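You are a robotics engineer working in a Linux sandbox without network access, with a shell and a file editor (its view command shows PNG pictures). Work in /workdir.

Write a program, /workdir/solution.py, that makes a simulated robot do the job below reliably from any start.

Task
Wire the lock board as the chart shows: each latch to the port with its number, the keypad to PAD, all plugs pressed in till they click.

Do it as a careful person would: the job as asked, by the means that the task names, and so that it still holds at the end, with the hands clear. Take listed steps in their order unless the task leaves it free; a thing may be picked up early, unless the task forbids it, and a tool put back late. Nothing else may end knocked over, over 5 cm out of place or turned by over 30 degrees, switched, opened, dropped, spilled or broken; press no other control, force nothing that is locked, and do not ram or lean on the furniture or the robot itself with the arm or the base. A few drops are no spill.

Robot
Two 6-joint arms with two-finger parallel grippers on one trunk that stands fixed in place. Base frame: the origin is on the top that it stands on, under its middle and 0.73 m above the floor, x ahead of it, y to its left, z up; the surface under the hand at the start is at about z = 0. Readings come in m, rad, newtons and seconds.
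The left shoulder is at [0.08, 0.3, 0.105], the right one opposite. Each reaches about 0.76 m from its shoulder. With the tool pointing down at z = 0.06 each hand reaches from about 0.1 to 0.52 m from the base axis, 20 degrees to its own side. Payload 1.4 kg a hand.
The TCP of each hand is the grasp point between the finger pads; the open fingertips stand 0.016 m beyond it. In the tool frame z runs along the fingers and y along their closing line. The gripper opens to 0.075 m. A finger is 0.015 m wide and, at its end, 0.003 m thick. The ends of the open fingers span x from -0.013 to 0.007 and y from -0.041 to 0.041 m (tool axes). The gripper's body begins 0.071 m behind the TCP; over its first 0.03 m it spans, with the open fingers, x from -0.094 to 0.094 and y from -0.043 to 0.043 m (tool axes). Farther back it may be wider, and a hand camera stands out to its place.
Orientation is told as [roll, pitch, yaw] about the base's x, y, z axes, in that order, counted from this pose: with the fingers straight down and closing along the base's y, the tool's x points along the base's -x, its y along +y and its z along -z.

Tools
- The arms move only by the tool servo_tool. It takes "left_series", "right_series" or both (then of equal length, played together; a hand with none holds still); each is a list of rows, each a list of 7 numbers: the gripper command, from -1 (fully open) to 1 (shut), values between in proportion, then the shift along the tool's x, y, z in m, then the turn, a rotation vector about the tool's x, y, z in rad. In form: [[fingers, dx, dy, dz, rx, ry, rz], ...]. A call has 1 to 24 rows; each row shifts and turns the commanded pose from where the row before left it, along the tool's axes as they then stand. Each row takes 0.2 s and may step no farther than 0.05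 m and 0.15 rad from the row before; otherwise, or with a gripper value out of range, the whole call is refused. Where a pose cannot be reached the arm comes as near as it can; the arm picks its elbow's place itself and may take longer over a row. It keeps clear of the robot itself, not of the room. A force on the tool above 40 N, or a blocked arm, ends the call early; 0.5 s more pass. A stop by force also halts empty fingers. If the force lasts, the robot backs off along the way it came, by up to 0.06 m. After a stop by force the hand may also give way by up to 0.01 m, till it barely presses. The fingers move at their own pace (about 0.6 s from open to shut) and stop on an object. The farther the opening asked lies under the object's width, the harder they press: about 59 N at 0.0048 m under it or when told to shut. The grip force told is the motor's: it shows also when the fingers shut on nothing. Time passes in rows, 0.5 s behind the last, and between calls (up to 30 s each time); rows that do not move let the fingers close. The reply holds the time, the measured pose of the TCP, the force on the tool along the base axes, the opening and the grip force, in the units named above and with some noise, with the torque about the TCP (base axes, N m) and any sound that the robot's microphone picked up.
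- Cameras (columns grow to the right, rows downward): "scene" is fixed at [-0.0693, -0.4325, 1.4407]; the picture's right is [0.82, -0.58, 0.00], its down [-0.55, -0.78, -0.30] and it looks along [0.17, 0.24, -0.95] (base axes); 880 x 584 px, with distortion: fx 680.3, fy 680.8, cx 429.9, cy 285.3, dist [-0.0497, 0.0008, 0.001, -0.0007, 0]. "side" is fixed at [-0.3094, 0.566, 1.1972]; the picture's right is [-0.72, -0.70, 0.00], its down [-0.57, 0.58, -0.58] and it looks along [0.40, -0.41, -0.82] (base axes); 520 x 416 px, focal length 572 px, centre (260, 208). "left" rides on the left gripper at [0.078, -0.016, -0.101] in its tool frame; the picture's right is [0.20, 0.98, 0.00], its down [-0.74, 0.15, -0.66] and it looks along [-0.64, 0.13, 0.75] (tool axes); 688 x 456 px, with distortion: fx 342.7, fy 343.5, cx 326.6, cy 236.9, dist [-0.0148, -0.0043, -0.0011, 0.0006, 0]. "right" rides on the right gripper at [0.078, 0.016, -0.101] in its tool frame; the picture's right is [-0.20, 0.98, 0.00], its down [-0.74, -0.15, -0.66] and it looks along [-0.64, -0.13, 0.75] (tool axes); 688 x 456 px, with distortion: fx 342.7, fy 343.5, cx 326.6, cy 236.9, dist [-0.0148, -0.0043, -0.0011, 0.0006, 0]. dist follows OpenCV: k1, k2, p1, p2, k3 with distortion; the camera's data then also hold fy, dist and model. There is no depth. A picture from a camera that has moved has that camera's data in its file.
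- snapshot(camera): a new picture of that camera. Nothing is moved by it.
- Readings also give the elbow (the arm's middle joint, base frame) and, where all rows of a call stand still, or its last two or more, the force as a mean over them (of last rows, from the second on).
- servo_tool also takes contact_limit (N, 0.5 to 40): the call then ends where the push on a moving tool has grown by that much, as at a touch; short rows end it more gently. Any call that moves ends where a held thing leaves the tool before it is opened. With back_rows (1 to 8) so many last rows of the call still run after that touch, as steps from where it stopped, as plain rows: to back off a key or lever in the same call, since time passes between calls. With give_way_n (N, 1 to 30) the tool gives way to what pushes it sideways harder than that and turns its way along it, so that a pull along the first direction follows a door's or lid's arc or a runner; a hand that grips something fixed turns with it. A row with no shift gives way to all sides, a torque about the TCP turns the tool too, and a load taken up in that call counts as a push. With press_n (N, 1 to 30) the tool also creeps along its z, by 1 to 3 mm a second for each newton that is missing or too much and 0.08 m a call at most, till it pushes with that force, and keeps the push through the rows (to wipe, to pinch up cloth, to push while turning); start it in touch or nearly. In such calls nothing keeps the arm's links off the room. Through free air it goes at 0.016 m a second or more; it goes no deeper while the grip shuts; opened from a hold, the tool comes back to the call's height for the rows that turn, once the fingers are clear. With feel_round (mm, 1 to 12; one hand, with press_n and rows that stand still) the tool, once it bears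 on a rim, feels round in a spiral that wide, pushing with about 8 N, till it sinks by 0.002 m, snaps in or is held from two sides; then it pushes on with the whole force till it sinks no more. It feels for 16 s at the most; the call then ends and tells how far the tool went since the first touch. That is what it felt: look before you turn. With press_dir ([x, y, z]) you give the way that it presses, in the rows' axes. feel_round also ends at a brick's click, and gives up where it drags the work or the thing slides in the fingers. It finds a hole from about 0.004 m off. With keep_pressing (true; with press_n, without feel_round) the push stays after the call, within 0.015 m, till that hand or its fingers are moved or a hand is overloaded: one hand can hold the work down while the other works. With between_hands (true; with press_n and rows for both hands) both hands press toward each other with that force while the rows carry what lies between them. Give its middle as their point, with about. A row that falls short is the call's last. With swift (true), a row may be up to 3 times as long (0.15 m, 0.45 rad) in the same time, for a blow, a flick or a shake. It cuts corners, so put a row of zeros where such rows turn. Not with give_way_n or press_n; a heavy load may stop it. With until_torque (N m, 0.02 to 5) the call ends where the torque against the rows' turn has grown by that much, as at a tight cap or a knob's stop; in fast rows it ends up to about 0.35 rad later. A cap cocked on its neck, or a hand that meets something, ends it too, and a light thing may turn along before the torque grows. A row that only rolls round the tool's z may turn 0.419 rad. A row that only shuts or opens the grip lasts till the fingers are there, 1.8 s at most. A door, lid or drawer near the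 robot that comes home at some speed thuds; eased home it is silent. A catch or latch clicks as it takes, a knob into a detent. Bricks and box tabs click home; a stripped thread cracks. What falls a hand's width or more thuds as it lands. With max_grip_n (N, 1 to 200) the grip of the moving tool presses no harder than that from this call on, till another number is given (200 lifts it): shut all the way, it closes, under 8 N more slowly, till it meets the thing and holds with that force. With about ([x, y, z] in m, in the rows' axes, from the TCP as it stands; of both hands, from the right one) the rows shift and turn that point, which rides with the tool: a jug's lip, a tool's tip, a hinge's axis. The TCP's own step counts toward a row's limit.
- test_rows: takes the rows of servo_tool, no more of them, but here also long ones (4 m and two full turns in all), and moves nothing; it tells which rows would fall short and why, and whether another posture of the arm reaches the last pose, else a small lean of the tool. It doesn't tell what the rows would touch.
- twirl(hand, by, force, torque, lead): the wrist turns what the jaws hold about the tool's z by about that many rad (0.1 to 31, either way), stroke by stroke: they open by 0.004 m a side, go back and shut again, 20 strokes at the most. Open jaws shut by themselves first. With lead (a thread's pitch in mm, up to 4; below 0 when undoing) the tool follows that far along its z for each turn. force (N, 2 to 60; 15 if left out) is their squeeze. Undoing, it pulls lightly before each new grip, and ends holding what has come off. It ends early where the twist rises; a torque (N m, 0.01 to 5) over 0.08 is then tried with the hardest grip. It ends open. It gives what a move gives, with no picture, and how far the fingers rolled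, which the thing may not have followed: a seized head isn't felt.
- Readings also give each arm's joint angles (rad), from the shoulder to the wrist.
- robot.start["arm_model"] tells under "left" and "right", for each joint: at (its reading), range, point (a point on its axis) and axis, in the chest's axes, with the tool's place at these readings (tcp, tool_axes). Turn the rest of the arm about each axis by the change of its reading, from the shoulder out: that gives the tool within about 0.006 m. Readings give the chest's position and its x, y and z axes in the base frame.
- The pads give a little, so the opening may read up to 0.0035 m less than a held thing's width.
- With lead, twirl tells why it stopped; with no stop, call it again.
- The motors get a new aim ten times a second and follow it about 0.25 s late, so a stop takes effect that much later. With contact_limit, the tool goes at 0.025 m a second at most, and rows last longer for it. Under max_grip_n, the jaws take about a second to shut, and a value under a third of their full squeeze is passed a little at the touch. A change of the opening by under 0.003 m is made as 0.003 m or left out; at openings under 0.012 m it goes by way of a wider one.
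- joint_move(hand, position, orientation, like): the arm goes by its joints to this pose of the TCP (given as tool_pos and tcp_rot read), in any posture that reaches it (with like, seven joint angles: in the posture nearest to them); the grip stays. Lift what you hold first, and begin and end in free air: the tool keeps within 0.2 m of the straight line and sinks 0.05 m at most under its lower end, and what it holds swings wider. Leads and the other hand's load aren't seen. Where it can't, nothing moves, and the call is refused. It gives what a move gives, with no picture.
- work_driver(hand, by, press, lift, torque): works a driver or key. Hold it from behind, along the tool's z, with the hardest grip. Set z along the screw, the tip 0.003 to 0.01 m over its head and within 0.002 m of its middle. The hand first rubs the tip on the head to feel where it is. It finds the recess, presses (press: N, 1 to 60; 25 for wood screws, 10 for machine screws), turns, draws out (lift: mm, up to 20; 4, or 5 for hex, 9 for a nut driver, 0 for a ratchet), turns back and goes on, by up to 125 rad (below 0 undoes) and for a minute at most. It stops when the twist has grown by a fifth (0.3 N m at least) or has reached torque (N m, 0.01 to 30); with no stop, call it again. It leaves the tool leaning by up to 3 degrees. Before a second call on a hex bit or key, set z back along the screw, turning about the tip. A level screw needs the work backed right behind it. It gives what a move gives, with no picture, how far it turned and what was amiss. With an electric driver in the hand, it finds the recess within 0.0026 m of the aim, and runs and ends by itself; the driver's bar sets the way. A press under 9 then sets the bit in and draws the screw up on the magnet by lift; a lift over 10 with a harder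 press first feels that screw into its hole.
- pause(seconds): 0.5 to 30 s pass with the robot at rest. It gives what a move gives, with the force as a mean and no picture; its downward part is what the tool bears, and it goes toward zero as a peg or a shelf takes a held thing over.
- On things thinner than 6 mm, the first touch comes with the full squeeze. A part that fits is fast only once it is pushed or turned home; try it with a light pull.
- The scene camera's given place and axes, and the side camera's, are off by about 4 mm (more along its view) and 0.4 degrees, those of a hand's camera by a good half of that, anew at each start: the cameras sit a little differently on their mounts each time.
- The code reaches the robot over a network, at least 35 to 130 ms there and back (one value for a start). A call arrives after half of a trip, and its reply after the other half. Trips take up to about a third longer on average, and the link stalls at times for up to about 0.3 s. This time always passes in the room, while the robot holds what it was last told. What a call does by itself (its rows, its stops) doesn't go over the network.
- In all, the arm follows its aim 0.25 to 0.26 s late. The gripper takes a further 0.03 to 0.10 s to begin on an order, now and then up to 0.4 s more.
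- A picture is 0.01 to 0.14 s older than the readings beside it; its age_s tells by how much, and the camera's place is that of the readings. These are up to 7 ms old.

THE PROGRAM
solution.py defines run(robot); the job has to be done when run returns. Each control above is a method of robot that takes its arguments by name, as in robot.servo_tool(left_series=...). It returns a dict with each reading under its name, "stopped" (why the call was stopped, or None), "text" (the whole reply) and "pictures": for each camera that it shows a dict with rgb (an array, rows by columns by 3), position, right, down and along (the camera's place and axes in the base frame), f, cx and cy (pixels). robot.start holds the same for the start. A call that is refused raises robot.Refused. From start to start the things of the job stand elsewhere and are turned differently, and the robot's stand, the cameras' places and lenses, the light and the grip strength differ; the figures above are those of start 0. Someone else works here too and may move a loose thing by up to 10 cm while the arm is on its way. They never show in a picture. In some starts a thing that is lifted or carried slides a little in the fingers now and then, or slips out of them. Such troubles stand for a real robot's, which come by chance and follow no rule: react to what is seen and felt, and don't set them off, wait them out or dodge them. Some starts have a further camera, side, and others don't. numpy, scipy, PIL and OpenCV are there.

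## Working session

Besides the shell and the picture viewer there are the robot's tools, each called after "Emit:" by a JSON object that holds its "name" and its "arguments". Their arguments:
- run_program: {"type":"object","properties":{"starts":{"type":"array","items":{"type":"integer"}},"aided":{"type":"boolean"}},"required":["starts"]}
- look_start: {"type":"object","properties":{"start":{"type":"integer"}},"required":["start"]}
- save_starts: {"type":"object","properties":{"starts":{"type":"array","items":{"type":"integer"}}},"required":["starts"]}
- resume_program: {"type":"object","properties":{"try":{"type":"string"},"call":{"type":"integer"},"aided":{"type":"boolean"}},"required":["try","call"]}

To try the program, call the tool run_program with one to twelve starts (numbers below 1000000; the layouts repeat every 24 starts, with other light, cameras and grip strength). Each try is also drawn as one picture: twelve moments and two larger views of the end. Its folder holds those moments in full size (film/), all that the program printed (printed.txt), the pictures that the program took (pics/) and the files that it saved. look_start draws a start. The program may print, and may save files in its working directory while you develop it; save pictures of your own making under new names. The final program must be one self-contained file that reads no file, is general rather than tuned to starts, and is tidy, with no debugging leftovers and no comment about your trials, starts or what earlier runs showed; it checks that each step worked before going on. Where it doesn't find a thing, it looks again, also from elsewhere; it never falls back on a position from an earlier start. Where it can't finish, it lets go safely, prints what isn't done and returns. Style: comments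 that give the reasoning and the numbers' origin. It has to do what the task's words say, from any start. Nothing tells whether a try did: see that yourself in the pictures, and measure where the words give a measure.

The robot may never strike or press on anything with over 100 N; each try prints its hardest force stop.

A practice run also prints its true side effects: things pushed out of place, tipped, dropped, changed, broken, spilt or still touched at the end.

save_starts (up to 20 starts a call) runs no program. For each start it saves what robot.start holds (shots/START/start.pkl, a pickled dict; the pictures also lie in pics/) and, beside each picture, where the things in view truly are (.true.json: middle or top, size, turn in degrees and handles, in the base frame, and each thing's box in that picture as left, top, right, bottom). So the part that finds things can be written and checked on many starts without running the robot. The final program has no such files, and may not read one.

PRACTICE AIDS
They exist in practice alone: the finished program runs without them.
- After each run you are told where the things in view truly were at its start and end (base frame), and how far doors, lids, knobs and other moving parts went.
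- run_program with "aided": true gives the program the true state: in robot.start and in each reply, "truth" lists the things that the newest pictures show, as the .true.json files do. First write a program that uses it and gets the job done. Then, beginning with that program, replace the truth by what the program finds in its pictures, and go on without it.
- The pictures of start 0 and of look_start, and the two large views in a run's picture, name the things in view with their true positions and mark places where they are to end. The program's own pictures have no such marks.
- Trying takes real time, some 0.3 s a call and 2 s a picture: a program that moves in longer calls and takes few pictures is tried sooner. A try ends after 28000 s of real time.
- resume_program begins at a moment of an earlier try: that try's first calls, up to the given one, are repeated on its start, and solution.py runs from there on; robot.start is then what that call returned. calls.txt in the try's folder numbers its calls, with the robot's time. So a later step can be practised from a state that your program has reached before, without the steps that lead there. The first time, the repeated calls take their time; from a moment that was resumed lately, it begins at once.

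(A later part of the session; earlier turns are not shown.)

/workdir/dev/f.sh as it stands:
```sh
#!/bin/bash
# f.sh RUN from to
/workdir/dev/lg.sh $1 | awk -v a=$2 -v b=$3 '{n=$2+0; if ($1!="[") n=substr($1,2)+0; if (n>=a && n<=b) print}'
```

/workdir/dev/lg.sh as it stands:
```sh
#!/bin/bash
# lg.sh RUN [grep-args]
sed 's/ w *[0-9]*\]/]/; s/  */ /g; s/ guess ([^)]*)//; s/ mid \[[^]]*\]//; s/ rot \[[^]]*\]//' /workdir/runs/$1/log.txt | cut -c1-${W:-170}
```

```bash
cd /workdir; W=200 dev/f.sh 050_start2029 87 230 | grep -v "hang \[" | head -130
```

```text
[ 87 170.5] !! servo_tool heard pop stopped None
[ 87 170.5] bear [ 0. 0. 10.] aim [-165. -97. 18.] got [-161.5 -96.4 31. ] F [-0.4 0.4 -2.2]
[ 89 171.3] v30 left [-169.2 -90.6 89.3] f179 t-16 r1 marks 27 d[ 0.7 0.3 -0.4] 
[ 89 171.3] held (x-3.0 y0.1 z16.5 a32) q0.49 span 14.8 tip [-168.5 -89.8 50.2] 
[ 89 171.3] held (x-3.2 y0.1 z16.8 a32) q0.49 span 14.8 tip [-168.4 -89.7 50.1] 
[ 92 174.2] v31 left [-168.9 -88.3 114.9] f151 t-16 r2 marks 31 d[-0.2 -0.6 -0.4] 
[ 92 174.2] held (x-2.9 y0.0 z16.3 a34) q0.49 span 14.8 tip [-168.5 -86.9 76.3] 
[ 92 174.2] held (x-3.1 y0.1 z16.6 a34) q0.49 span 14.8 tip [-168.1 -87. 76. ] 
[ 92 174.2] cp source [-165. -97. 31.]
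[ 96 185.5] INSERT keypad (x-3.0 y0.1 z16.5 a32) facing 90
[ 98 188.8] v32 left [-145.6 -84.5 85.7] f90 t-31 r2 marks 18 d[-0. -1.4 0.6] 
[ 98 188.8] held (x-3.1 y0.1 z16.8 a27) q0.63 span 14.5 tip [-144.2 -97.7 48.1] 
[ 99 192.1] land [-142.5 -97.5 18.3] F [ 2. -0.4 9. ]
[ 100 192.1] v33 left [-144. -86.8 56.9] f90 t-27 r2 marks 13 d[-0.3 0.1 0.1] TIP [-142.8 -97.4 18.4]
[ 100 192.1] held (x-3.0 y0.1 z16.9 a25) q0.48 span 14.3 tip [-142.7 -98.2 18.3] 
[ 100 192.1] GAUGED (x-3.1 y0.2 z17.3 a25) tip [-142.7 -98.5 18. ]
[ 101 195.3] land [-164.4 -95.6 16.5] F [1.9 0.1 8.1]
[ 102 195.3] v34 left [-164.3 -85.7 55.8] f90 t-25 r0 marks 7 d[ 0.3 -0.2 -0.1] TIP [-164.1 -95.7 16.5]
[ 103 197.5] bear [ -0. -0. -18.] aim [-165. -97. 6.] got [-166.5 -94.6 11.7] F [-1.8 3.7 27.5]
[ 104 199.4] bear [ -0. -0. -26.] aim [-165. -97. 6.] got [-165.8 -94. 11. ] F [-1.8 5.1 35.7]
[ 109 203.7] v35 left [-171.6 -86.8 89.5] f90 t-27 r2 marks 14 d[ 0.9 0.4 -0.2] 
[ 109 203.7] held (x-3.3 y0.4 z17.9 a22) q0.59 span 14.3 tip [-169.4 -100.1 50.3] 
[ 109 203.7] held (x-3.7 y0.5 z18.7 a22) q0.61 span 14.3 tip [-169.3 -101. 49.8] 
[ 110 207.2] land [-171.1 -98.8 17.1] F [-0.4 -0.9 9.4]
[ 111 207.2] v36 left [-173.6 -89.5 57.7] f89 t-22 r2 marks 8 d[-0.7 -0.5 0.3] TIP [-171.8 -99.3 17.5]
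[ 111 207.2] held (x-3.5 y0.5 z18.5 a23) q0.59 span 14.3 tip [-171.7 -99.6 16.9] 
[ 111 207.2] GAUGED (x-3.1 y0.4 z17.2 a23) tip [-171.8 -98.7 18. ]
[ 112 210.5] land [-165. -96.5 18. ] F [ 1.5 -0.7 9.3]
[ 113 210.5] v37 left [-165.2 -87. 57.6] f90 t-23 r-0 marks 8 d[ 0.3 0.1 -0.1] TIP [-164.8 -96.5 17.9]
[ 114 213.6] land [-165.2 -100.1 17.1] F [-2.1 1.6 8.8]
[ 115 213.6] v38 left [-165.9 -90.6 56.9] f90 t-23 r-0 marks 9 d[-0.4 -0.2 0.2] TIP [-165.6 -100.3 17.3]
[ 116 216.9] land [-165. -94.7 18.1] F [-0.7 -1.8 7.1]
[ 117 216.9] v39 left [-165.3 -85.6 57.7] f90 t-22 r0 marks 8 d[ 0.2 -0.1 -0.1] TIP [-164.8 -94.9 18. ]
[ 118 220.0] land [-165.9 -97. 17.9] F [-0.6 -0.6 9.1]
[ 119 220.0] v40 left [-166.3 -87.3 57.6] f90 t-23 r0 marks 8 d[ 0.2 -0. 0.1] TIP [-165.8 -97.1 18. ]
[ 120 223.1] land [-167.9 -95.8 17.9] F [-3.1 -0.3 6.3]
[ 121 223.1] v41 left [-168.4 -86.4 57.5] f90 t-23 r0 marks 7 d[-0.1 0. -0.2] TIP [-168. -95.8 17.8]
[ 122 226.2] land [-168. -97.4 17.7] F [ 0.7 -1.1 7.7]
[ 123 226.2] v42 left [-168.2 -87.9 57.4] f90 t-23 r-0 marks 7 d[ 0.1 0.1 -0. ] TIP [-167.9 -97.3 17.7]
[ 124 229.2] land [-161.8 -96.9 17.6] F [-0.6 -0.2 6.5]
[ 125 229.2] v43 left [-162.4 -87.7 57.6] f90 t-23 r0 marks 9 d[-0. -0.3 0.4] TIP [-161.8 -97.3 18. ]
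[ 126 232.3] land [-165.3 -101.5 18. ] F [ 2. -1.4 8.3]
[ 127 232.3] v44 left [-165.7 -91.9 57.5] f90 t-23 r-0 marks 8 d[-0.2 0.1 -0.1] TIP [-165.4 -101.3 17.9]
[ 128 235.4] land [-166.6 -92.6 18.7] F [ 0.7 -1. 8. ]
[ 129 235.4] v45 left [-166.8 -82.7 58. ] f90 t-23 r-0 marks 7 d[ 0.3 0.3 -0.4] TIP [-166.4 -92.3 18.3]
[ 133 238.8] v46 left [-146.9 -88.3 88.5] f90 t-22 r2 marks 19 d[-0. -0.3 -0.2] 
[ 133 238.8] held (x-0.8 y0.4 z18.2 a33) q0.61 span 14.3 tip [-145.4 -91.6 47.4] 
[ 134 242.1] land [-141.6 -96.4 16.7] F [1.1 0.1 8.1]
[ 135 242.1] v47 left [-143.3 -86.4 57.2] f89 t-32 r3 marks 15 d[ 0.5 -0.1 0.6] TIP [-141.1 -96.5 17.3]
[ 135 242.1] held (x-0.2 y0.3 z17.7 a32) q0.58 span 14.3 tip [-141.2 -95.8 17.5] 
[ 135 242.1] GAUGED (x-0.1 y0.3 z16.9 a32) tip [-141.2 -95.4 18. ]
[ 136 245.5] land [-171.4 -99.2 18.1] F [-0.2 -1.7 4.9]
[ 137 245.5] v48 left [-171.4 -90. 57.4] f90 t-33 r-2 marks 6 d[-0.7 -0.5 0.2] TIP [-172.2 -99.6 18.3]
[ 138 248.5] land [-164.2 -95.8 18.3] F [-1.1 -5.5 3.5]
[ 139 248.5] v49 left [-164.5 -87.2 57.5] f90 t-32 r0 marks 7 d[ 0.1 -0.4 -0.1] TIP [-164.1 -96.3 18.2]
[ 140 251.7] land [-164.9 -99.1 18.2] F [-0.2 -0.5 7.1]
[ 141 251.7] v50 left [-164.9 -89.8 57.4] f90 t-32 r-0 marks 8 d[ 0.2 0.2 -0. ] TIP [-164.7 -98.9 18.1]
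[ 142 254.8] land [-166. -94.7 18. ] F [ 0.5 -1.2 7.9]
[ 143 254.8] v51 left [-166. -85.7 57.3] f90 t-33 r-0 marks 4 d[ 0.3 -0.3 0.1] TIP [-165.8 -95. 18. ]
[ 144 258.0] land [-167.8 -96.9 18.1] F [-0.8 1.5 7.2]
[ 145 258.0] v52 left [-167.2 -86.8 57.2] f90 t-32 r-0 marks 5 d[ 0.7 1. -0.2] TIP [-167. -95.9 17.9]
[ 146 261.2] land [-161.6 -97.3 17.8] F [2. 0.6 9. ]
[ 147 261.2] v53 left [-163. -89. 57.4] f90 t-32 r0 marks 9 d[-1. -0.7 0.3] TIP [-162.6 -98.1 18.1]
[ 148 264.3] land [-166.1 -100.9 18.2] F [-0.3 -4.4 5.1]
[ 149 264.3] v54 left [-166.3 -91.7 57.1] f90 t-33 r0 marks 5 d[ 0.2 -0.1 -0.3] TIP [-165.9 -101. 17.9]
[ 150 267.5] land [-163.3 -93.1 17.8] F [-0.5 -0.1 8.8]
[ 151 267.5] v55 left [-163.8 -83.9 57.3] f90 t-33 r0 marks 8 d[-0.2 -0.1 0.3] TIP [-163.5 -93.1 18.1]
[ 152 270.6] land [-166. -93.5 18.2] F [-1.8 1. 4.7]
[ 153 270.6] v56 left [-165.5 -83.6 57.2] f90 t-33 r0 marks 7 d[ 0.8 0.4 -0.1] TIP [-165.2 -93.2 18.1]
[ 155 273.1] RECOVER <run_path>.Setback: the plug does not click into keypad
[ 162 282.6] === CONNECT blue keypad PAD
[ 164 284.3] v57 left [-217.7 -75.3 156.8] f150 t-14 r0 marks 29 d[ 0.5 -0. -0.3] 
[ 164 284.3] plugs (0.5s) b[ -66.7 -169.8 23.8] hd-2 tl36 y0.0 q0.66
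[ 164 284.3] best of 1: 5.9 b[ -66.7 -169.8 23.8] hd-2 tl36 y0.0 q0.66 left [ -73.8 -169.6 30.2] f180 t-41 r-1
[ 166 288.3] v58 left [-113.5 -167.7 66.8] f180 t-41 r-1 marks 20 d[ 0.5 1.4 -1.2] 
[ 166 288.3] plugs (0.0s) 
[ 166 288.3] RECOVER <run_path>.Setback: the plug is no longer where it was
[ 169 292.1] === CONNECT blue keypad PAD
[ 169 292.1] best of 0: inf
[ 173 299.7] v59 left [-155.7 -26.1 155.3] f-60 t45 r1 marks 28 d[0. 1.2 0.6] 
[ 173 299.7] plugs (0.6s) b[ -57.8 -176.5 10.2] hd120 tl104 y0.1 q0.82; b[-156.1 -99.1 29.5] hd132 tl97 y0.9 q0.49; b[-135.5 -119.8 13.2] hd-22 tl106 y0.8 q0.44
[ 175 302.4] v60 left [ -44.2 -117.1 171.6] f-90 t30 r1 marks 23 d[0. 0.8 0.8] 
[ 175 302.4] plugs (0.3s) b[ -59.5 -174.2 12.3] hd-56 tl94 y0.9 q0.66
[ 177 305.4] v61 left [-317.2 -182.6 158.9] f-120 t45 r-0 marks 0 d[0. 0. 0.] 
[ 177 305.4] plugs (0.0s) 
[ 177 305.4] best of 1: inf
[ 179 308.1] v62 left [-170.5 -247.2 171.8] f-120 t30 r1 marks 12 d[-0.8 0.8 -0.7] 
[ 179 308.1] plugs (0.3s) b[ -57.2 -171.5 7.9] hd-65 tl90 y0.0 q0.53
[ 179 308.1] best of 1: inf
[ 181 311.7] v63 left [ 15.5 -176.9 201.6] f-90 t45 r-0 marks 6 d[-1.2 -0.9 -0.2] 
[ 181 311.7] plugs (0.2s) b[ -61. -172.6 9.3] hd-55 tl90 y0.0 q0.74
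[ 181 311.7] best of 1: inf
[ 183 318.6] v64 left [-269. -361.5 136.5] f120 t-30 r0 marks 0 d[0. 0. 0.] 
[ 183 318.6] plugs (0.0s) 
[ 183 318.6] best of 1: inf
[ 187 328.5] v65 right [ -78.6 -492.8 166.8] f-150 t-16 r0 marks 17 d[-1. 2.7 1. ] 
[ 187 328.5] plugs (0.1s) b[ -59.5 -174.9 14.4] hd-57 tl75 y1.0 q0.77
[ 187 328.5] best of 1: inf
[ 190 334.2] v66 left [-232.5 212.8 164. ] f-120 t-15 r-1 marks 3 d[ 0.9 -0.7 1.1] 
[ 190 334.2] plugs (0.0s) 
[ 190 334.2] best of 1: inf
[ 192 337.4] v67 left [-134. 199.1 160.7] f-150 t-28 r-0 marks 7 d[-0.3 0.4 -0.3] 
[ 192 337.4] plugs (0.0s) 
[ 192 337.4] best of 1: inf
[ 194 341.5] v68 left [-189.6 297.7 165.3] f-90 t-30 r0 marks 0 d[0. 0. 0.] 
[ 194 341.5] plugs (0.2s) b[-151.2 740.1 26.1] hd111 tl90 y0.0 q0.57
[ 194 341.5] best of 1: inf
[ 196 347.5] v69 left [-115.4 473.7 199.1] f-0 t45 r1 marks 9 d[ 1.3 0.1 -1. ] 
[ 196 347.5] plugs (0.3s) 
[ 196 347.5] best of 1: inf
[ 196 347.5] RECOVER <run_path>.Setback: no blue lead is in reach for keypad
[ 199 352.5] === CONNECT blue keypad PAD
[ 199 352.5] best of 1: inf
[ 203 362.2] v70 left [-148.5 -27.4 156.7] f-60 t45 r1 marks 28 d[-0.4 0.8 0.2] 
[ 203 362.2] plugs (0.6s) b[ -57.6 -178.2 6.6] hd-58 tl90 y0.0 q0.75; b[-156.2 -99.8 28.3] hd133 tl93 y1.0 q0.51; b[-136.1 -119.5 13.3] hd-23 tl108 y0.8 q0.44
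[ 205 365.8] v71 left [-337.2 -136.5 157.8] f-120 t45 r-0 marks 4 d[0.5 1.1 0.4] 
[ 205 365.8] plugs (0.0s) 
[ 205 365.8] best of 1: inf
[ 207 368.8] v72 left [-169.5 -247.5 168.7] f-120 t30 r1 marks 12 d[ 0.7 1.2 -0.8] 
[ 207 368.8] plugs (0.3s) b[ -63.9 -175.9 23.6] hd-19 tl39 y0.1 q0.57
[ 207 368.8] best of 1: inf
[ 209 372.3] v73 left [ 10.6 -178.6 198.6] f-90 t45 r1 marks 5 d[-1.2 -0.6 0.4] 
[ 209 372.3] plugs (0.2s) b[ -60.9 -173. 9.2] hd-55 tl90 y0.0 q0.74
[ 209 372.3] best of 1: inf
[ 211 379.2] v74 left [-270.4 -359.2 133.6] f120 t-30 r0 marks 0 d[0. 0. 0.] 
[ 211 379.2] plugs (0.0s) 
[ 211 379.2] best of 1: inf
[ 215 389.2] v75 right [ -77.2 -495. 167.7] f-150 t-15 r0 marks 15 d[-0.3 0.8 0.6] 
[ 215 389.2] plugs (0.1s) b[ -59.5 -174.9 14.5] hd-56 tl75 y1.0 q0.76
[ 215 389.2] best of 1: inf
```

View /workdir/runs/050_start2029/film.png

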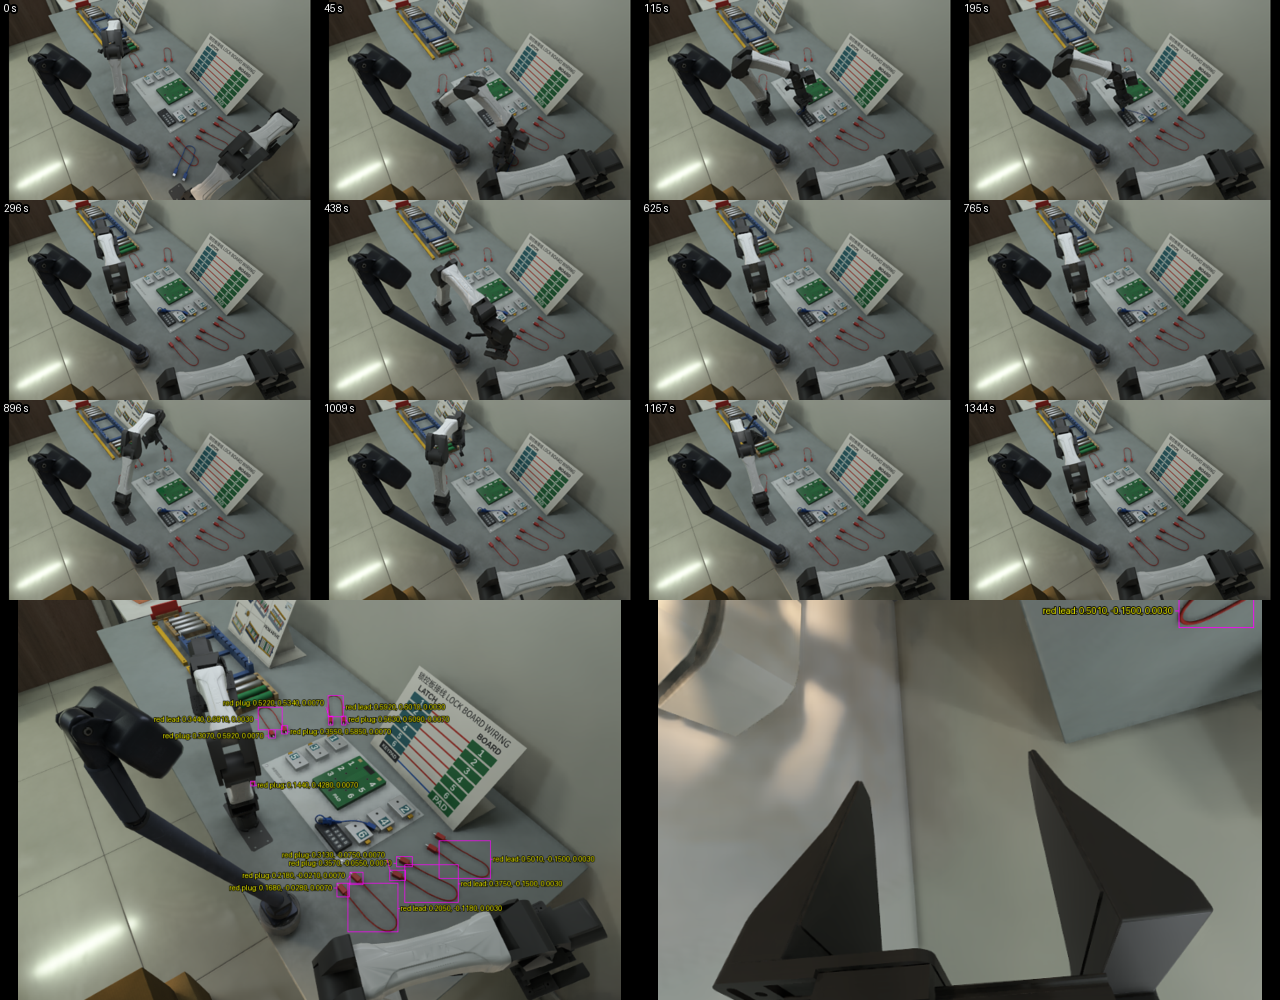

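```bash
cd /workdir; cat dev/sv.py; cd dev; python3 sv.py 050_start2029 26 30 32 57 59 63
```

```text
# show saved views: sv.py RUN n n n [crop]
from env import *
def loadv(run,n):
    d=pickle.load(open(glob.glob(f'/workdir/runs/{run}/v/{n:03d}.pkl')[0],'rb')); v=View.__new__(View)
    v.rgb=cv2.imdecode(d['png'],1); v.K,v.dist,v.R,v.t=d['K'],d['dist'],d['R'],d['t']; v.f=v.K[0,0]; v.cues={}; v.d=d
    v.free=np.ones(v.rgb.shape[:2],np.float32)
    for polygon in finger_outlines(v,d['mount'],d['opening']): cv2.fillConvexPoly(v.free,np.round(polygon).astype(np.int32),0.0)
    v.free[355:]=0
    return v
def crop(v,k=2.5):
    im=cv2.resize(logshow(v.rgb)[120:310,250:420],None,fx=k,fy=k,interpolation=cv2.INTER_CUBIC); return im
if __name__=='__main__':
    run=sys.argv[1]; c='crop' in sys.argv; ims=[]
    for n in [int(a) for a in sys.argv[2:] if a!='crop']:
        v=loadv(run,n); im=crop(v) if c else v.rgb[:370,:,::-1].copy()
        cv2.putText(im,str(n),(5,20),0,.7,(0,255,255),2); ims.append(im)
    grid(ims,4 if c else 2)
```

View /workdir/dev/t.png

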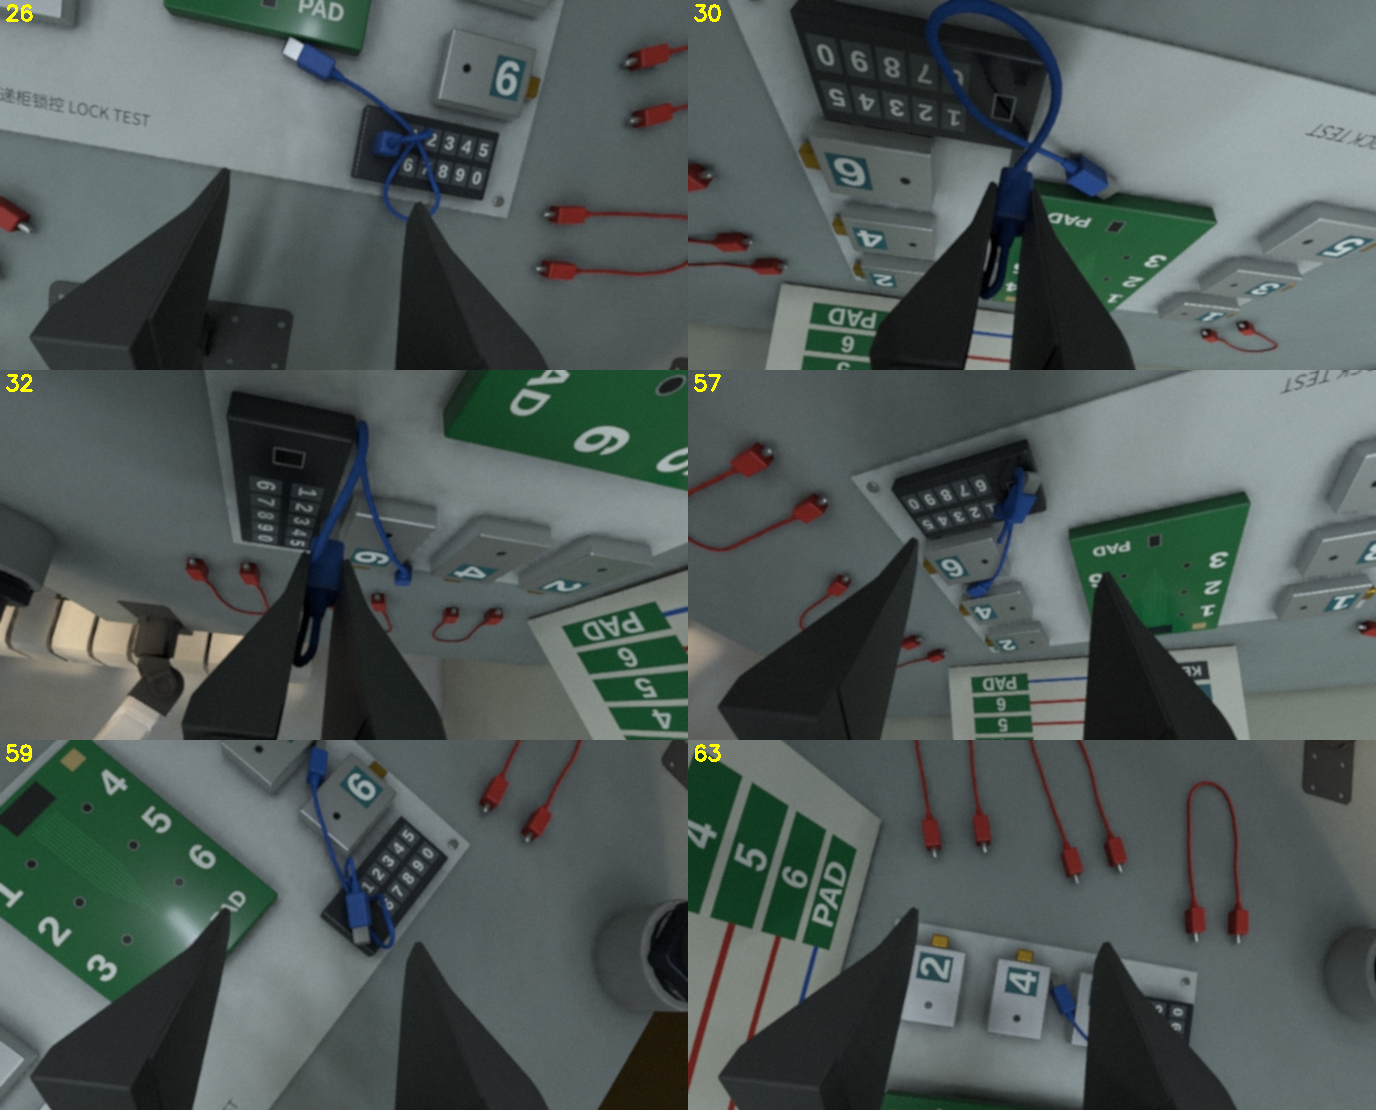

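```bash
cd /workdir; python3 dev/leads.py 044 | tail -1;python3 dev/leads.py 043 | tail -1; cat dev/turns.py; W=200 dev/lg.sh 050_start113 | grep "CONNECT\|RECOVER\|!! .*stopped s\|pop\|LAYING\|END\|RAISED\|TURN\|INSERT" | sed -n 20,140p
```

```text
Counter({'leads': 82, 'first L': 79, 'trouble L': 24, 'sits': 13, 'asheld': 10, 'force': 9, 'gone': 8, 'click': 8, 'grip': 7, 'left': 5, 'first drag': 3, 'trouble drag': 3, 'aslies': 2, 'reach': 1, 'holds': 1, 'the plug keeps moving': 1})
Counter({'leads': 80, 'first drag': 78, 'gone': 25, 'trouble drag': 24, 'grip': 14, 'click': 5, 'reach': 5, 'asheld': 4, 'force': 2, 'aslies': 2, 'first L': 2, 'trouble L': 1, 'holds': 1, 'sits': 1, 'left': 1})
import re,glob,sys,collections
T=collections.defaultdict(collections.Counter); I=collections.defaultdict(collections.Counter); S=collections.defaultdict(collections.Counter)
for f in sorted(sum([glob.glob(f'/workdir/runs/{a}*/log.txt') for a in sys.argv[1:]],[])):
    if '105' in f: continue
    for b in re.split(r'(?m)^(?=.*=== CONNECT)',open(f).read())[1:]:
        m=re.match(r'\[ *(\d+) .*=== CONNECT (red|blue) (latch \d|port \d|PAD|keypad) ',b)
        if not m: continue
        second='  END ' in b
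        t=re.search(r'TURN \(x(\S+) y\S+ z(\S+) a(-?\d+)( n)?\) -> (\S+) at \[ *(\S+) +(\S+)',b)
        r=re.search(r'RECOVER.*Setback: (.*)',b); i=re.search(r'INSERT (\w+ ?\d?) \(x(\S+) y\S+ z(\S+) a(-?\d+)( n)?\) facing (\S+)',b)
        pop=b.count('pop')>('LAYOUT' in b)
        if t:
            a=int(t[3]); k='neg' if a<-30 else '<55' if a<55 else '<75' if a<75 else '<90' if a<90 else '90+'
            res='ok' if i else r[1][-14:] if r else '?'
            T[k,second][res]+=1
            S[float(t[6]),float(t[7])]['ok' if not r and not pop else 'pop' if pop else 'bad']+=1
        if i:
            a=int(i[4]); k='<5' if a<5 else '<20' if a<20 else '<30' if a<30 else '<36' if a<36 else '36+'
            I[m[2],k]['ok' if not r else r[1].split('into')[0][-14:]]+=1
            if pop: I[m[2],k]['pop']+=1
            if b.count(' land ')>5: I[m[2],k]['slow']+=1
for D in (T,I,S):
    for k in sorted(D): print(k,dict(D[k]))
[ 183 352.9] END r[ -47.5 -283.9 10. ] hd-149 tl87 y1.0 q0.89
[ 193 367.6] TURN (x-1.9 y-0.0 z9.1 a86 n) -> 25 at [-25. -70. 18.] way [0. 1. 0.] tilts [-33.5 -20. ]
[ 230 407.1] INSERT port 2 (x-8.4 y-0.1 z12.1 a32 n) facing 120
[ 241 421.9] === CONNECT red latch 4 port 4
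[ 251 441.0] LAYING [ -40. -270. 2.]
[ 251 441.0] TURN (x6.2 y-0.2 z9.5 a94) -> 25 at [ -80.5 -202. 18. ] way [0. 1. 0.] tilts [-42.5 -20. ]
[ 273 497.1] INSERT latch 4 (x-3.7 y-0.0 z17.2 a21) facing 105
[ 284 512.5] === CONNECT red port 4 latch 4
[ 288 519.6] END r[ -18.2 -256.2 6.5] hd-42 tl90 y0.0 q0.90
[ 300 538.9] TURN (x-4.7 y-0.1 z10.2 a-77 n) -> 5 at [ 25. -70. 18.] way [0. 1. 0.] tilts [ 25.2 -10. ]
[ 333 574.9] INSERT port 4 (x8.1 y-0.0 z12.9 a0 n) facing 60
[ 345 596.6] === CONNECT red latch 6 port 6
[ 356 617.7] LAYING [-140. -270. 2.]
[ 356 617.7] TURN (x9.7 y-0.2 z11.9 a71) -> 25 at [-112. -132. 18.] way [ 0. -1. 0.] tilts [-20. -20.]
[ 372 671.8] INSERT latch 6 (x6.3 y-0.1 z17.1 a43) facing 195
[ 383 687.6] === CONNECT red port 6 latch 6
[ 388 696.6] END r[-123.6 -249. 7.6] hd-162 tl90 y1.0 q0.90
[ 400 721.2] TURN (x-0.1 y-0.0 z8.4 a81 n) -> 25 at [-80. -70. 18.] way [0. 1. 0.] tilts [-28.5 -20. ]
[ 427 749.6] INSERT port 6 (x-6.5 y-0.1 z11.8 a36 n) facing 105
[ 438 764.3] === CONNECT red latch 5 port 5
[ 454 800.1] LAYING [-140. 270. 2.]
[ 454 800.1] TURN (x1.4 y-0.1 z8.7 a83) -> 25 at [-115.5 202. 18. ] way [ 0. -1. 0.] tilts [-30.8 -20. ]
[ 476 839.2] INSERT latch 5 (x-9.2 y-0.3 z12.7 a24) facing 255
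[ 487 855.1] === CONNECT red port 5 latch 5
[ 491 860.5] END r[-152.8 312. 8.6] hd76 tl90 y1.0 q0.93
[ 501 877.5] TURN (x-7.3 y0.0 z11.7 a-77 n) -> 5 at [-80. 70. 18.] way [ 0. -1. 0.] tilts [ 25.3 -10. ]
[ 547 925.3] INSERT port 5 (x5.1 y-0.2 z4.3 a-3 n) facing 270
[ 610 1016.8] RECOVER <run_path>.Setback: the plug does not click into port 5
[ 617 1025.4] === CONNECT red port 5 latch 5
[ 621 1033.6] END r[-145.8 267.1 7.4] hd91 tl88 y0.0 q0.89
[ 631 1049.3] TURN (x6.7 y0.0 z8.9 a77) -> 25 at [-115.5 202. 18. ] way [ 0. -1. 0.] tilts [-25.3 -20. ]
[ 677 1096.7] RECOVER <run_path>.Setback: the plug can't be pushed in as it is held
[ 685 1110.7] === CONNECT red port 5 latch 5
[ 689 1116.5] END r[-152.3 262.5 10. ] hd152 tl89 y0.0 q0.88
[ 699 1128.9] TURN (x3.1 y-0.1 z6.0 a60) -> 25 at [-80. 70. 18.] way [ 0. -1. 0.] tilts [-20. -20.]
[ 714 1145.5] INSERT port 5 (x-1.4 y-0.1 z10.6 a21) facing 225
[ 749 1192.6] === CONNECT red latch 3 port 3
[ 759 1210.2] LAYING [-80. 270. 2.]
[ 759 1210.2] TURN (x2.3 y-0.1 z10.4 a75) -> 25 at [-115.5 202. 18. ] way [ 0. -1. 0.] tilts [-22.5 -20. ]
[ 802 1268.3] RECOVER <run_path>.Setback: the plug can't be pushed in as it is held
[ 809 1277.2] === CONNECT red latch 3 port 3
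[ 821 1295.2] LAYING [ 80. 290. 2.]
[ 821 1295.2] TURN (x-3.1 y0.1 z10.0 a93) -> 25 at [ -0.5 202. 18. ] way [ 0. -1. 0.] tilts [-41.1 -20. ]
[ 867 1355.0] RECOVER <run_path>.Setback: the plug can't be pushed in as it is held
[ 874 1363.6] === CONNECT red latch 3 port 3
[ 890 1384.0] LAYING [ 80. 290. 2.]
[ 890 1384.0] TURN (x-5.5 y-0.1 z7.6 a73) -> 15 at [-80. 70. 18.] way [ 0. -1. 0.] tilts [-21. -10.]
[ 914 1426.4] TURN (x-10.8 y-0.1 z8.4 a79) -> 15 at [-80. 70. 18.] way [ 0. -1. 0.] tilts [-26.7 -10. ]
[ 919 1430.8] RECOVER <run_path>.Setback: the plug sits badly in the fingers
[ 926 1439.7] === CONNECT red latch 3 port 3
[ 938 1455.4] LAYING [ 80. 290. 2.]
[ 938 1455.4] TURN (x-1.4 y-0.1 z11.5 a73) -> 15 at [-32. 132. 18.] way [0. 1. 0.] tilts [-21.4 -10. ]
[ 988 1534.2] INSERT latch 3 (x-6.8 y-0.1 z11.9 a44) facing 195
[ 999 1551.0] === CONNECT red port 3 latch 3
[1005 1564.3] END r[ 40.1 248.1 8.8] hd15 tl90 y0.0 q0.91
[1022 1581.3] TURN (x0.3 y0.0 z12.4 a-64) -> 15 at [-25. 70. 18.] way [ 0. -1. 0.] tilts [ 11.7 -20. ]
[1065 1624.7] RECOVER <run_path>.Setback: the plug can't be pushed in as it is held
[1072 1636.2] === CONNECT red port 3 latch 3
[1076 1642.4] END r[ 28.7 245.9 7.8] hd39 tl90 y0.0 q0.92
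[1076 1642.4] LAYING [ 60. 270. 2.]
[1087 1681.9] !! servo_tool heard pop stopped None
[1092 1692.0] INSERT latch 3 (x-6.9 y-0.3 z5.8 a14) facing 225
[1103 1708.5] === CONNECT red port 3 latch 3
[1107 1714.7] END r[ 28.4 263.5 7.7] hd49 tl90 y0.0 q0.94
[1120 1732.9] TURN (x-10.3 y-0.4 z11.1 a-74) -> 15 at [-80. 70. 18.] way [ 0. -1. 0.] tilts [ 21.9 -20. ]
[1144 1757.9] INSERT port 3 (x6.1 y-0.3 z16.4 a-1) facing 285
[1156 1777.8] === CONNECT red latch 1 port 1
[1168 1791.9] LAYING [ 80. 290. 2.]
[1168 1791.9] TURN (x0.6 y-0.1 z10.9 a51) -> 25 at [ 88. 180. 18.] way [-1. 0. 0.] tilts [-20. -20.]
[1186 1845.6] INSERT latch 1 (x-4.8 y-0.1 z14.0 a35) facing 210
[1197 1862.5] === CONNECT red port 1 latch 1
[1201 1868.7] END r[ 58.4 294.5 9. ] hd131 tl86 y0.1 q0.89
[1217 1892.2] RECOVER <run_path>.Setback: the plug sits badly in the fingers
[1224 1900.0] === CONNECT red port 1 latch 1
[1228 1908.3] END r[ 40.8 296.1 7.5] hd152 tl90 y0.0 q0.94
[1228 1908.3] LAYING [ 20. 330. 2.]
[1241 1953.7] !! servo_tool heard pop stopped None
[1246 1964.0] INSERT latch 1 (x-6.8 y-0.1 z5.7 a18) facing 225
[1257 1980.1] === CONNECT red port 1 latch 1
[1261 1986.0] END r[ 29.5 322.3 9.1] hd145 tl89 y0.0 q0.87
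[1274 2006.1] TURN (x4.9 y-0.0 z9.5 a86) -> 25 at [ 44.5 202. 18. ] way [ 0. -1. 0.] tilts [-33.6 -20. ]
[1319 2050.5] RECOVER <run_path>.Setback: the plug can't be pushed in as it is held
[1326 2061.7] === CONNECT red port 1 latch 1
[1326 2061.7] LAYING [ 20. 270. 2.]
[1339 2105.8] !! servo_tool heard pop stopped None
[1344 2115.9] INSERT latch 1 (x-7.4 y-0.2 z5.9 a13) facing 210
[1359 2138.1] === CONNECT red port 1 latch 1
[1363 2144.2] END r[141.7 221.4 8.1] hd64 tl90 y0.0 q0.93
[1382 2165.8] RECOVER <run_path>.Setback: the plug keeps moving
[1385 2169.3] === CONNECT red port 1 latch 1
[1389 2178.7] END r[141.1 220.3 8.9] hd64 tl91 y0.0 q0.75
[1401 2195.0] TURN (x4.2 y-0.2 z13.7 a79) -> 25 at [ 88. 180. 18.] way [-1. 0. 0.] tilts [-26.7 -20. ]
[1422 2217.2] INSERT port 1 (x-4.5 y-0.1 z18.7 a42) facing 240
[1435 2235.5] === CONNECT inspect
[1439 2239.9] RAISED {'port 6': np.float64(1.2), 'port 5': np.float64(2.0)}
[1439 2239.9] === CONNECT press port 6
[1454 2257.6] === CONNECT press port 5
[1464 2273.0] !! servo_tool heard None stopped stopped in row 1 (left hand): the force on the tool passed its limit at 93 N (the readings are from after the stop); the commanded pose is now the measur
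[1465 2273.7] RECOVER <run_path>.Setback: the left arm was stopped: stopped in row 1 (left hand): the force on the tool passed its limit at 93 N (the readings are from after the stop); the commanded p
[1468 2277.2] !! servo_tool heard pop stopped None
[1468 2277.2] === CONNECT inspect
[1480 2289.8] RAISED {}
[1480 2289.8] === CONNECT red port 5 latch 5
[1480 2289.8] LAYING [-160. 290. 2.]
[1491 2322.7] !! servo_tool heard pop, thud stopped None
[1496 2326.0] RECOVER <run_path>.Setback: the plug sits badly in the fingers
[1500 2331.1] !! servo_tool heard thud stopped stopped in row 2 (left hand): the force on the tool passed its limit at 40 N (the readings are from after the stop); the commanded pose is now the measur
[1504 2335.1] === CONNECT red latch 5 port 5
[1518 2356.1] LAYING [-140. 270. 2.]
[1518 2356.1] TURN (x3.9 y-0.1 z10.3 a91 n) -> 25 at [-35.5 202. 18. ] way [ 0. -1. 0.] tilts [-39.3 -20. ]
[1537 2403.4] INSERT latch 5 (x-6.6 y-0.3 z18.0 a37 n) facing 255
[1548 2420.3] === CONNECT red port 5 latch 5
[1552 2426.0] END r[-111.1 291.3 7.8] hd176 tl90 y0.0 q0.88
[1562 2444.2] TURN (x2.2 y-0.1 z8.5 a81) -> 25 at [-80.5 202. 18. ] way [ 0. -1. 0.] tilts [-28.8 -20. ]
[1578 2461.6] INSERT port 5 (x-5.1 y-0.1 z15.0 a34) facing 195
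[1589 2477.5] === CONNECT inspect
[1593 2480.9] RAISED {'keypad': np.float64(4.2)}
[1593 2480.9] === CONNECT press keypad
[1608 2498.8] === CONNECT inspect
[1612 2501.7] RAISED {'keypad': np.float64(4.0), 'port 3': np.float64(1.3)}
[1612 2501.7] === CONNECT press keypad
```

```bash
cd /workdir; cat src/30_plug.py
```

```text
# ---------------------------------------------------------------------------
# Plugs in pictures
# ---------------------------------------------------------------------------
# A pose is a pair (axes, place). A plug's own axes: z toward its nose, y across its wider side,
# origin in the middle of its body.

CORNERS = np.array([[a, b, c] for a in (-1, 1) for b in (-1, 1) for c in (-1, 1)], float)


def ring(radius, z):
    a = np.arange(12) * np.pi / 6
    return np.c_[radius * np.cos(a), radius * np.sin(a), np.full(12, z)]


class PlugShape:
    """Body, strain relief, the cord's first bit and the nose as convex parts; sizes in mm."""

    def __init__(self, half, rounding, sleeve, nose):
        self.half, rounding, sleeve, nose = (np.array(v) / 1000 for v in (half, rounding, sleeve, nose))
        end = self.half[2]
        self.tip = end + nose[2]
        bulges = [b / norm(b) for b in (CORNERS[1:] + 1)]
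        self.body = np.vstack([CORNERS * (self.half - rounding * (1 - b)) for b in bulges])
        self.sleeve = np.vstack([ring(sleeve[0], -end), ring(sleeve[1], -end - sleeve[3])])
        self.cord = np.vstack([ring(sleeve[2], -end - sleeve[3]), ring(sleeve[2], -end - sleeve[3] - 0.005)])
        self.nose = CORNERS * [nose[0], nose[1], nose[2] / 2] + [0, 0, end + nose[2] / 2]


SHAPE = {"red": PlugShape((7.0, 7.5, 13.0), 1.7, (4.3, 2.5, 1.75, 9.4), (2.4, 2.4, 9)),
         "blue": PlugShape((7.0, 7.5, 13.0), 1.7, (4.3, 2.5, 1.75, 9.4), (4, 6, 12))}
# Blur and glare let a plug's colour end this many pixels inside its outline, give or take.
SHRINK = 0.35, 0.2


def lying(x, y, yaw, z):
    """Pose of a plug that lies flat with its nose toward the heading `yaw`."""
    nose = heading(yaw)
    return np.array([UP, np.cross(nose, UP), nose]).T, np.array([x, y, z])


def placed(points, pose):
    return points @ pose[0].T + pose[1]


def outline_of(view, points, pose):
    return hull(view.project(placed(points, pose)))


def outline_points(view, shape, pose):
    """The plug's own points that draw its coloured outline, one a pixel, and their normals."""
    parts = shape.body, shape.sleeve, shape.cord
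    pixels = [view.project(placed(part, pose)) for part in parts]
    order = [cv2.convexHull(p.astype(np.float32), returnPoints=False)[:, 0] for p in pixels]
    nose = outline_of(view, shape.nose, pose)
    points, normals = [], []
    for k, part in enumerate(parts):
        corners = pixels[k][order[k]]
        edge = np.roll(corners, -1, 0) - corners
        length = np.linalg.norm(edge, axis=1) + 1e-9
        s = np.arange(0, min(length.sum(), 400))
        i = np.searchsorted(np.cumsum(length), s)
        share = ((s - np.cumsum(length)[i]) / length[i] + 1)[:, None]
        at, normal = corners[i] + share * edge[i], np.c_[edge[i, 1], -edge[i, 0]] / length[i, None]
        keep = np.min([outside(pixels[j][order[j]], at + 1.5 * normal) for j in range(3) if j != k], 0) > 0.4
        keep &= np.min([outside(pixels[j][order[j]], at) for j in range(3) if j != k], 0) > 0.4
        # Near the nose its face may or may not show, and the cord goes on beyond its first bit.
        point = part[order[k]][i] * (1 - share) + part[np.roll(order[k], -1)][i] * share
        keep &= point[:, 2] > shape.cord[:, 2].min() + 1e-4
        if pose[0][:, 2] @ (view.t - pose[1]) > shape.half[2]:
            keep &= outside(nose, at) > 1.5
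        points.append(point[keep])
        normals.append(normal[keep])
    return np.vstack(points), np.vstack(normals)


def colour_edges(view, kind, pixels, normals, reach):
    """How far along the normals the colour ends, within `reach`, and where it clearly does."""
    steps = np.arange(-reach - 2.5, reach + 2.6, 0.5)
    at = (pixels[:, None] + normals[:, None] * steps[:, None]).astype(np.float32)
    rgb = cv2.remap(view.balanced(), at, None, cv2.INTER_LINEAR, borderMode=cv2.BORDER_REPLICATE)
    smooth = (rgb[:, :-2] + rgb[:, 1:-1] + rgb[:, 2:]) / 3
    inner, outer = smooth[:, :-8], smooth[:, 8:]
    share = colour_share(inner, kind)
    ends = (colour_share(outer, kind) < 0.2) & ((share > 0.3) | (share > 0.08) & (outer.sum(2) > 2 * inner.sum(2)))
    level = np.log(rgb + 8)
    steep = np.linalg.norm(level[:, 3:-7] - level[:, 7:-3], axis=2) * ends
    n, i = np.arange(len(pixels)), steep.argmax(1)
    inner, outer = inner[n, i], outer[n, i]
    # The area under the blurred step tells where a sharp one would stand; blur mixes light,
    # which is the grey level to the power 2.2.
    contrast = inner ** 2.2 - outer ** 2.2
    across = rgb[n[:, None], i[:, None] + np.arange(1, 10)] ** 2.2 - outer[:, None] ** 2.2
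    area = np.clip((across * contrast[:, None]).sum(2) / ((contrast ** 2).sum(1)[:, None] + 1), -0.2, 1.2).sum(1)
    offset = steps[i + 1] - 0.25 + 0.5 * area
    return offset, (steep[n, i] > 0.12) & (np.linalg.norm(inner - outer, axis=1) > 10) & (np.abs(offset) < reach + 0.5)


def plug_edges(view, kind, pose, reach):
    """Outline points, the pixels where they are seen and their normals; and how many were sought."""
    points, normals = outline_points(view, SHAPE[kind], pose)
    pixels = view.project(placed(points, pose))
    free = view.free_at(pixels) & view.free_at(pixels - 2 * normals)
    if not free.any():
        return points[:0], pixels[:0], normals[:0], 0
    points, pixels, normals = points[free], pixels[free], normals[free]
    offset, found = colour_edges(view, kind, pixels, normals, reach)
    return points[found], (pixels + normals * offset[:, None])[found], normals[found], len(points)


def fit_plug(view, kind, pose_of, x0, spread, start=None, also=lambda pose: []):
    """Fit pose_of(x) to the plug's outline; `also` adds misfits in units of their noise.

    Also gives the share of the outline that agrees.
    """
    x = np.r_[x0 if start is None else start, SHRINK[0]]
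    for reach in (4, 2.5, 1.5):
        points, pixels, normals, sought = plug_edges(view, kind, pose_of(x[:-1]), reach)
        if len(points) < 12:
            return x[:-1], 0.0

        def off_edges(x):
            return ((view.project(placed(points, pose_of(x[:-1]))) - pixels) * normals).sum(1) - x[-1]

        # Neighbouring points err alike, so it takes nine of them to make one measurement.
        scale = 0.3 * reach
        x = robust_fit(lambda x: np.r_[off_edges(x), np.repeat(also(pose_of(x[:-1])), 9) * scale],
                       np.r_[x0, SHRINK[0]], np.r_[spread, SHRINK[1]] / 3, scale, x, 3)
    return x[:-1], np.exp(-0.5 * (off_edges(x) / 0.7) ** 2).sum() / sought


def cover(view, kind, axes, places):
    """For many poses at once: coloured less uncoloured area under the plug, in square pixels."""
    half, mask = SHAPE[kind].half, view.colour(kind)
    to_camera = np.einsum("nij,ni->nj", axes, view.t - places)
    far = np.linalg.norm(to_camera, axis=1, keepdims=True)
    to_camera /= far
    grid = np.array([[1, a, b] for a in (-0.75, -0.25, 0.25, 0.75) for b in (-0.75, -0.25, 0.25, 0.75)])
    points, areas = [], []
    for k in range(3):                          # the three faces that are turned to the camera
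        points.append(np.roll(grid, k, 1) * half * np.where(np.arange(3) == k, np.sign(to_camera), 1)[:, None])
        areas.append(np.abs(to_camera[:, k:k + 1]) * np.full(16, half.prod() / half[k] / 4))
    # Strain relief and cord count double, the nose against the colour: they tell the ends apart.
    z = np.array([-16, -19, -22, -26, -30, 17, 20]) / 1000
    area = 2 * np.array([22, 19, 16, 13, 13, -8, -8]) * 1e-6
    end_on = np.abs(to_camera[:, 2:])
    side_on = np.sqrt(1 - end_on ** 2)
    points.append(np.broadcast_to(z[:, None] * UP, (len(axes), len(z), 3)))
    areas.append(area * side_on * ((np.abs(z) - half[2]) * side_on > half[0] * end_on))
    world = np.concatenate(points, 1) @ axes.transpose(0, 2, 1) + places[:, None]
    return (view.sample(mask, world) * np.hstack(areas)).sum(1) * (view.f / far[:, 0]) ** 2


class Held:
    """A plug between the pads: its place in the tool frame, and its nose's angle from the fingers'
    direction toward the camera's side. `across` tells that the pads span its wider side."""

    def __init__(self, kind, across, place, angle):
        self.kind, self.across, self.place, self.angle = kind, across, np.array(place, float), angle
        self.pose = rot_y(angle) @ rot_z(0 if across else np.pi / 2), self.place
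        self.tip = placed(SHAPE[kind].tip * UP, self.pose)

    def at(self, place, angle):
        return Held(self.kind, self.across, place, angle)


def fit_held(view, guess, shift, turn):
    """The fit's quality and the plug, within that shift and turn of the guess; the view is in tool axes."""
    def pose_of(x):
        return guess.at(x[:3], x[3]).pose

    x0, steps = np.r_[guess.place * [1, 0, 1], guess.angle], np.linspace(-1, 1, 11)
    grid = x0 + np.array([[a * shift, 0, b * shift, c * turn] for c in steps for a in steps for b in steps])
    axes = Rotation.from_euler("y", grid[:, 3]).as_matrix()
    score = cover(view, guess.kind, axes, grid[:, :3]).reshape(len(steps), -1)
    starts = grid.reshape(len(steps), -1, 4)
    x, quality = max((fit_plug(view, guess.kind, pose_of, x0, [shift, 0.0006, shift, turn], start[k])
                      for start, k in zip(starts, score.argmax(1))), key=lambda fit: fit[1])
    return quality, guess.at(x[:3], x[3])


def attitudes():
    """Axes for every way a plug may stand, nose down first; its body is all but square."""
    return np.array([rot_z(2 * np.pi * k / n) @ rot_y(np.pi - np.radians(tilt)) @ rot_z(np.radians(roll))
                     for tilt, n in ((0, 1), (18, 6), (36, 12), (54, 16), (72, 20), (90, 24), (112, 16))
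                     for k in range(n) for roll in (0, 30, 60)])


ATTITUDES = attitudes()
FLAT = np.array([lying(0, 0, yaw, 0)[0] for yaw in np.arange(32) * np.pi / 16])


class Plug:
    """A plug as seen: its pose, the share of its outline that agreed, and the level of the ground under it."""

    def __init__(self, kind, pose, quality=1.0, ground=0.0):
        self.kind, self.axes, self.place, self.quality, self.ground = kind, pose[0], pose[1], quality, ground
        self.pose, self.nose = pose, pose[0][:, 2]
        self.flat = abs(self.nose[2]) < 0.15


def lowest(kind, pose):
    return placed(np.vstack([SHAPE[kind].body, SHAPE[kind].nose]), pose)[:, 2].min()


def refine_plug(view, kind, pose, flat, ground):
    """The plug near a guessed pose. One that lies flat can only turn about the vertical."""
    ray = pose[1] - view.t
    far = norm(ray)
    frame = np.linalg.svd(ray[None])[2].T

    def pose_of(x):
        return rot(x[3:]) @ pose[0], pose[1] + frame @ x[:3]

    # Most plugs rest on the ground; the plate adds 3 mm to the bench.
    lean = 0.03 if flat else 0.7
    x, quality = fit_plug(view, kind, pose_of, np.zeros(6), [0.1 * far, 0.02, 0.02, lean, lean, 0.7],
                          also=lambda pose: [(lowest(kind, pose) - ground - 0.001) / 0.003])
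    # A plug that is largely hidden fits too easily.
    shown = view.shows(placed(np.vstack([SHAPE[kind].body, SHAPE[kind].sleeve]), pose_of(x))).mean()
    return Plug(kind, pose_of(x), quality * min(1.0, shown / 0.85), ground)


def either_side(view, plug):
    """The plug as it is or rolled by a quarter, whichever fits better; its sides differ by 1 mm only."""
    fits = [refine_plug(view, plug.kind, (plug.axes @ rot_z(roll), plug.place), plug.flat, plug.ground)
            for roll in (0, np.pi / 2)]
    return max(fits, key=lambda fit: fit.quality + 0.02 * (fit is fits[0]))


def rise_of(view, plug):
    """How far a seated plug seems raised, and the weight of that sight (1 / mm2); None if it isn't seen.

    It is not seen if its colour fails to fill its place, or if it stands as high as before its click, 6 mm.
    """
    def pose_of(x):
        # Its cord leans it by up to 3 degrees about the end of its nose, which could pass for a rise.
        lean = rot([x[2], x[3], 0])
        return lean @ plug.axes @ rot_z(x[0]), plug.place + x[1] * UP + 0.02 * (lean[:, 2] - UP)

    x, quality = fit_plug(view, plug.kind, pose_of, np.zeros(4), [0.3, 0.012, 0.05, 0.05])
    core = np.array([CORNERS * SHAPE[plug.kind].half * [a, a, b] for a in (0.1, 0.5) for b in (0.2, 0.6)])
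    filled = view.sample(view.colour(plug.kind), placed(core, plug.pose)).mean()
    # A cord of the other colour may cross it; then its outline has to make up for that.
    if not (filled > -0.2 and x[1] < 0.0042 if quality > 0.45 else filled > 0.55):
        return None
    # A full outline is placed to 0.25 pixels. With its rounded top, a plug at home seems 0.35 mm low.
    pixels_per_mm = norm(np.diff(view.project([plug.place, plug.place + 0.001 * UP]), axis=0))
    return x[1] + 0.00035, (quality * pixels_per_mm / 0.25) ** 2 * (quality > 0.3)


def mate_of(plug, others):
    """The other plug of an untouched lead, if it is among these: level, parallel, and 48 mm beside it."""
    for other in others:
        between = other.place - plug.place
        if (plug.flat and other.flat and plug.nose @ other.nose > 0.97 and abs(norm(between) - 0.048) < 0.006
                and abs(between @ plug.nose) < 0.007):
            return other
    return None


def plug_at(view, kind, place, ground):
    """The plug that best explains the coloured patch round the line of sight to `place`."""
    shifts = np.array([[a, b] for a in (-1, 0, 1) for b in (-1, 0, 1)]) @ view.R[:, :2].T * 0.003
    best = None
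    for axes in (FLAT, ATTITUDES):
        score = cover(view, kind, np.repeat(axes, 9, 0), place + np.tile(shifts, (len(axes), 1))).reshape(-1, 9)
        left = score.max(1)
        for _ in range(1 if axes is FLAT else 4):
            k = left.argmax()
            plug = refine_plug(view, kind, (axes[k], place + shifts[score[k].argmax()]), axes is FLAT, ground)
            # Lying flat is by far the likeliest, so another attitude must fit clearly better.
            if best is None or plug.quality > best.quality + 0.05 * best.flat:
                best = plug
            left[axes[:, :, 2] @ axes[k, :, 2] > 0.93] = -np.inf
        if best.quality > 0.82:
            break
    return either_side(view, best)


def plugs_in(view, kind, wanted, ground_at, height):
    """The plugs in a picture, sought where the colour is as thick as one at about that height over the ground."""
    depth = cv2.distanceTransform((view.colour(kind) > 0.2).astype(np.uint8), cv2.DIST_L2, 5)
    rows, cols = np.nonzero((depth >= cv2.dilate(depth, np.ones((7, 7)))) & (depth > 2.5))
    tried, found = [], []
    for k in np.argsort(-depth[rows, cols]):
        ray = view.rays([cols[k], rows[k]])[0]
        ground = ground_at(view.t + ray * (TOP + height - view.t[2]) / min(ray[2], -1e-6))
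        far = (ground + height - view.t[2]) / min(ray[2], -1e-6)
        place = view.t + far * ray
        # A body is 5 to 10 mm from its middle to its outline, a cord 2 mm.
        if (ray[2] > -0.3 or not 0.0045 < depth[rows[k], cols[k]] * far / view.f < 0.015 or not wanted(place)
                or any(norm(place - other) < 0.012 for other in tried)):
            continue
        tried.append(place)
        plug = plug_at(view, kind, place, ground)
        if plug.quality > 0.4:
            found.append(plug)
    found.sort(key=lambda plug: -plug.quality)
    return [plug for k, plug in enumerate(found) if all(norm(plug.place - o.place) > 0.012 for o in found[:k])]
```

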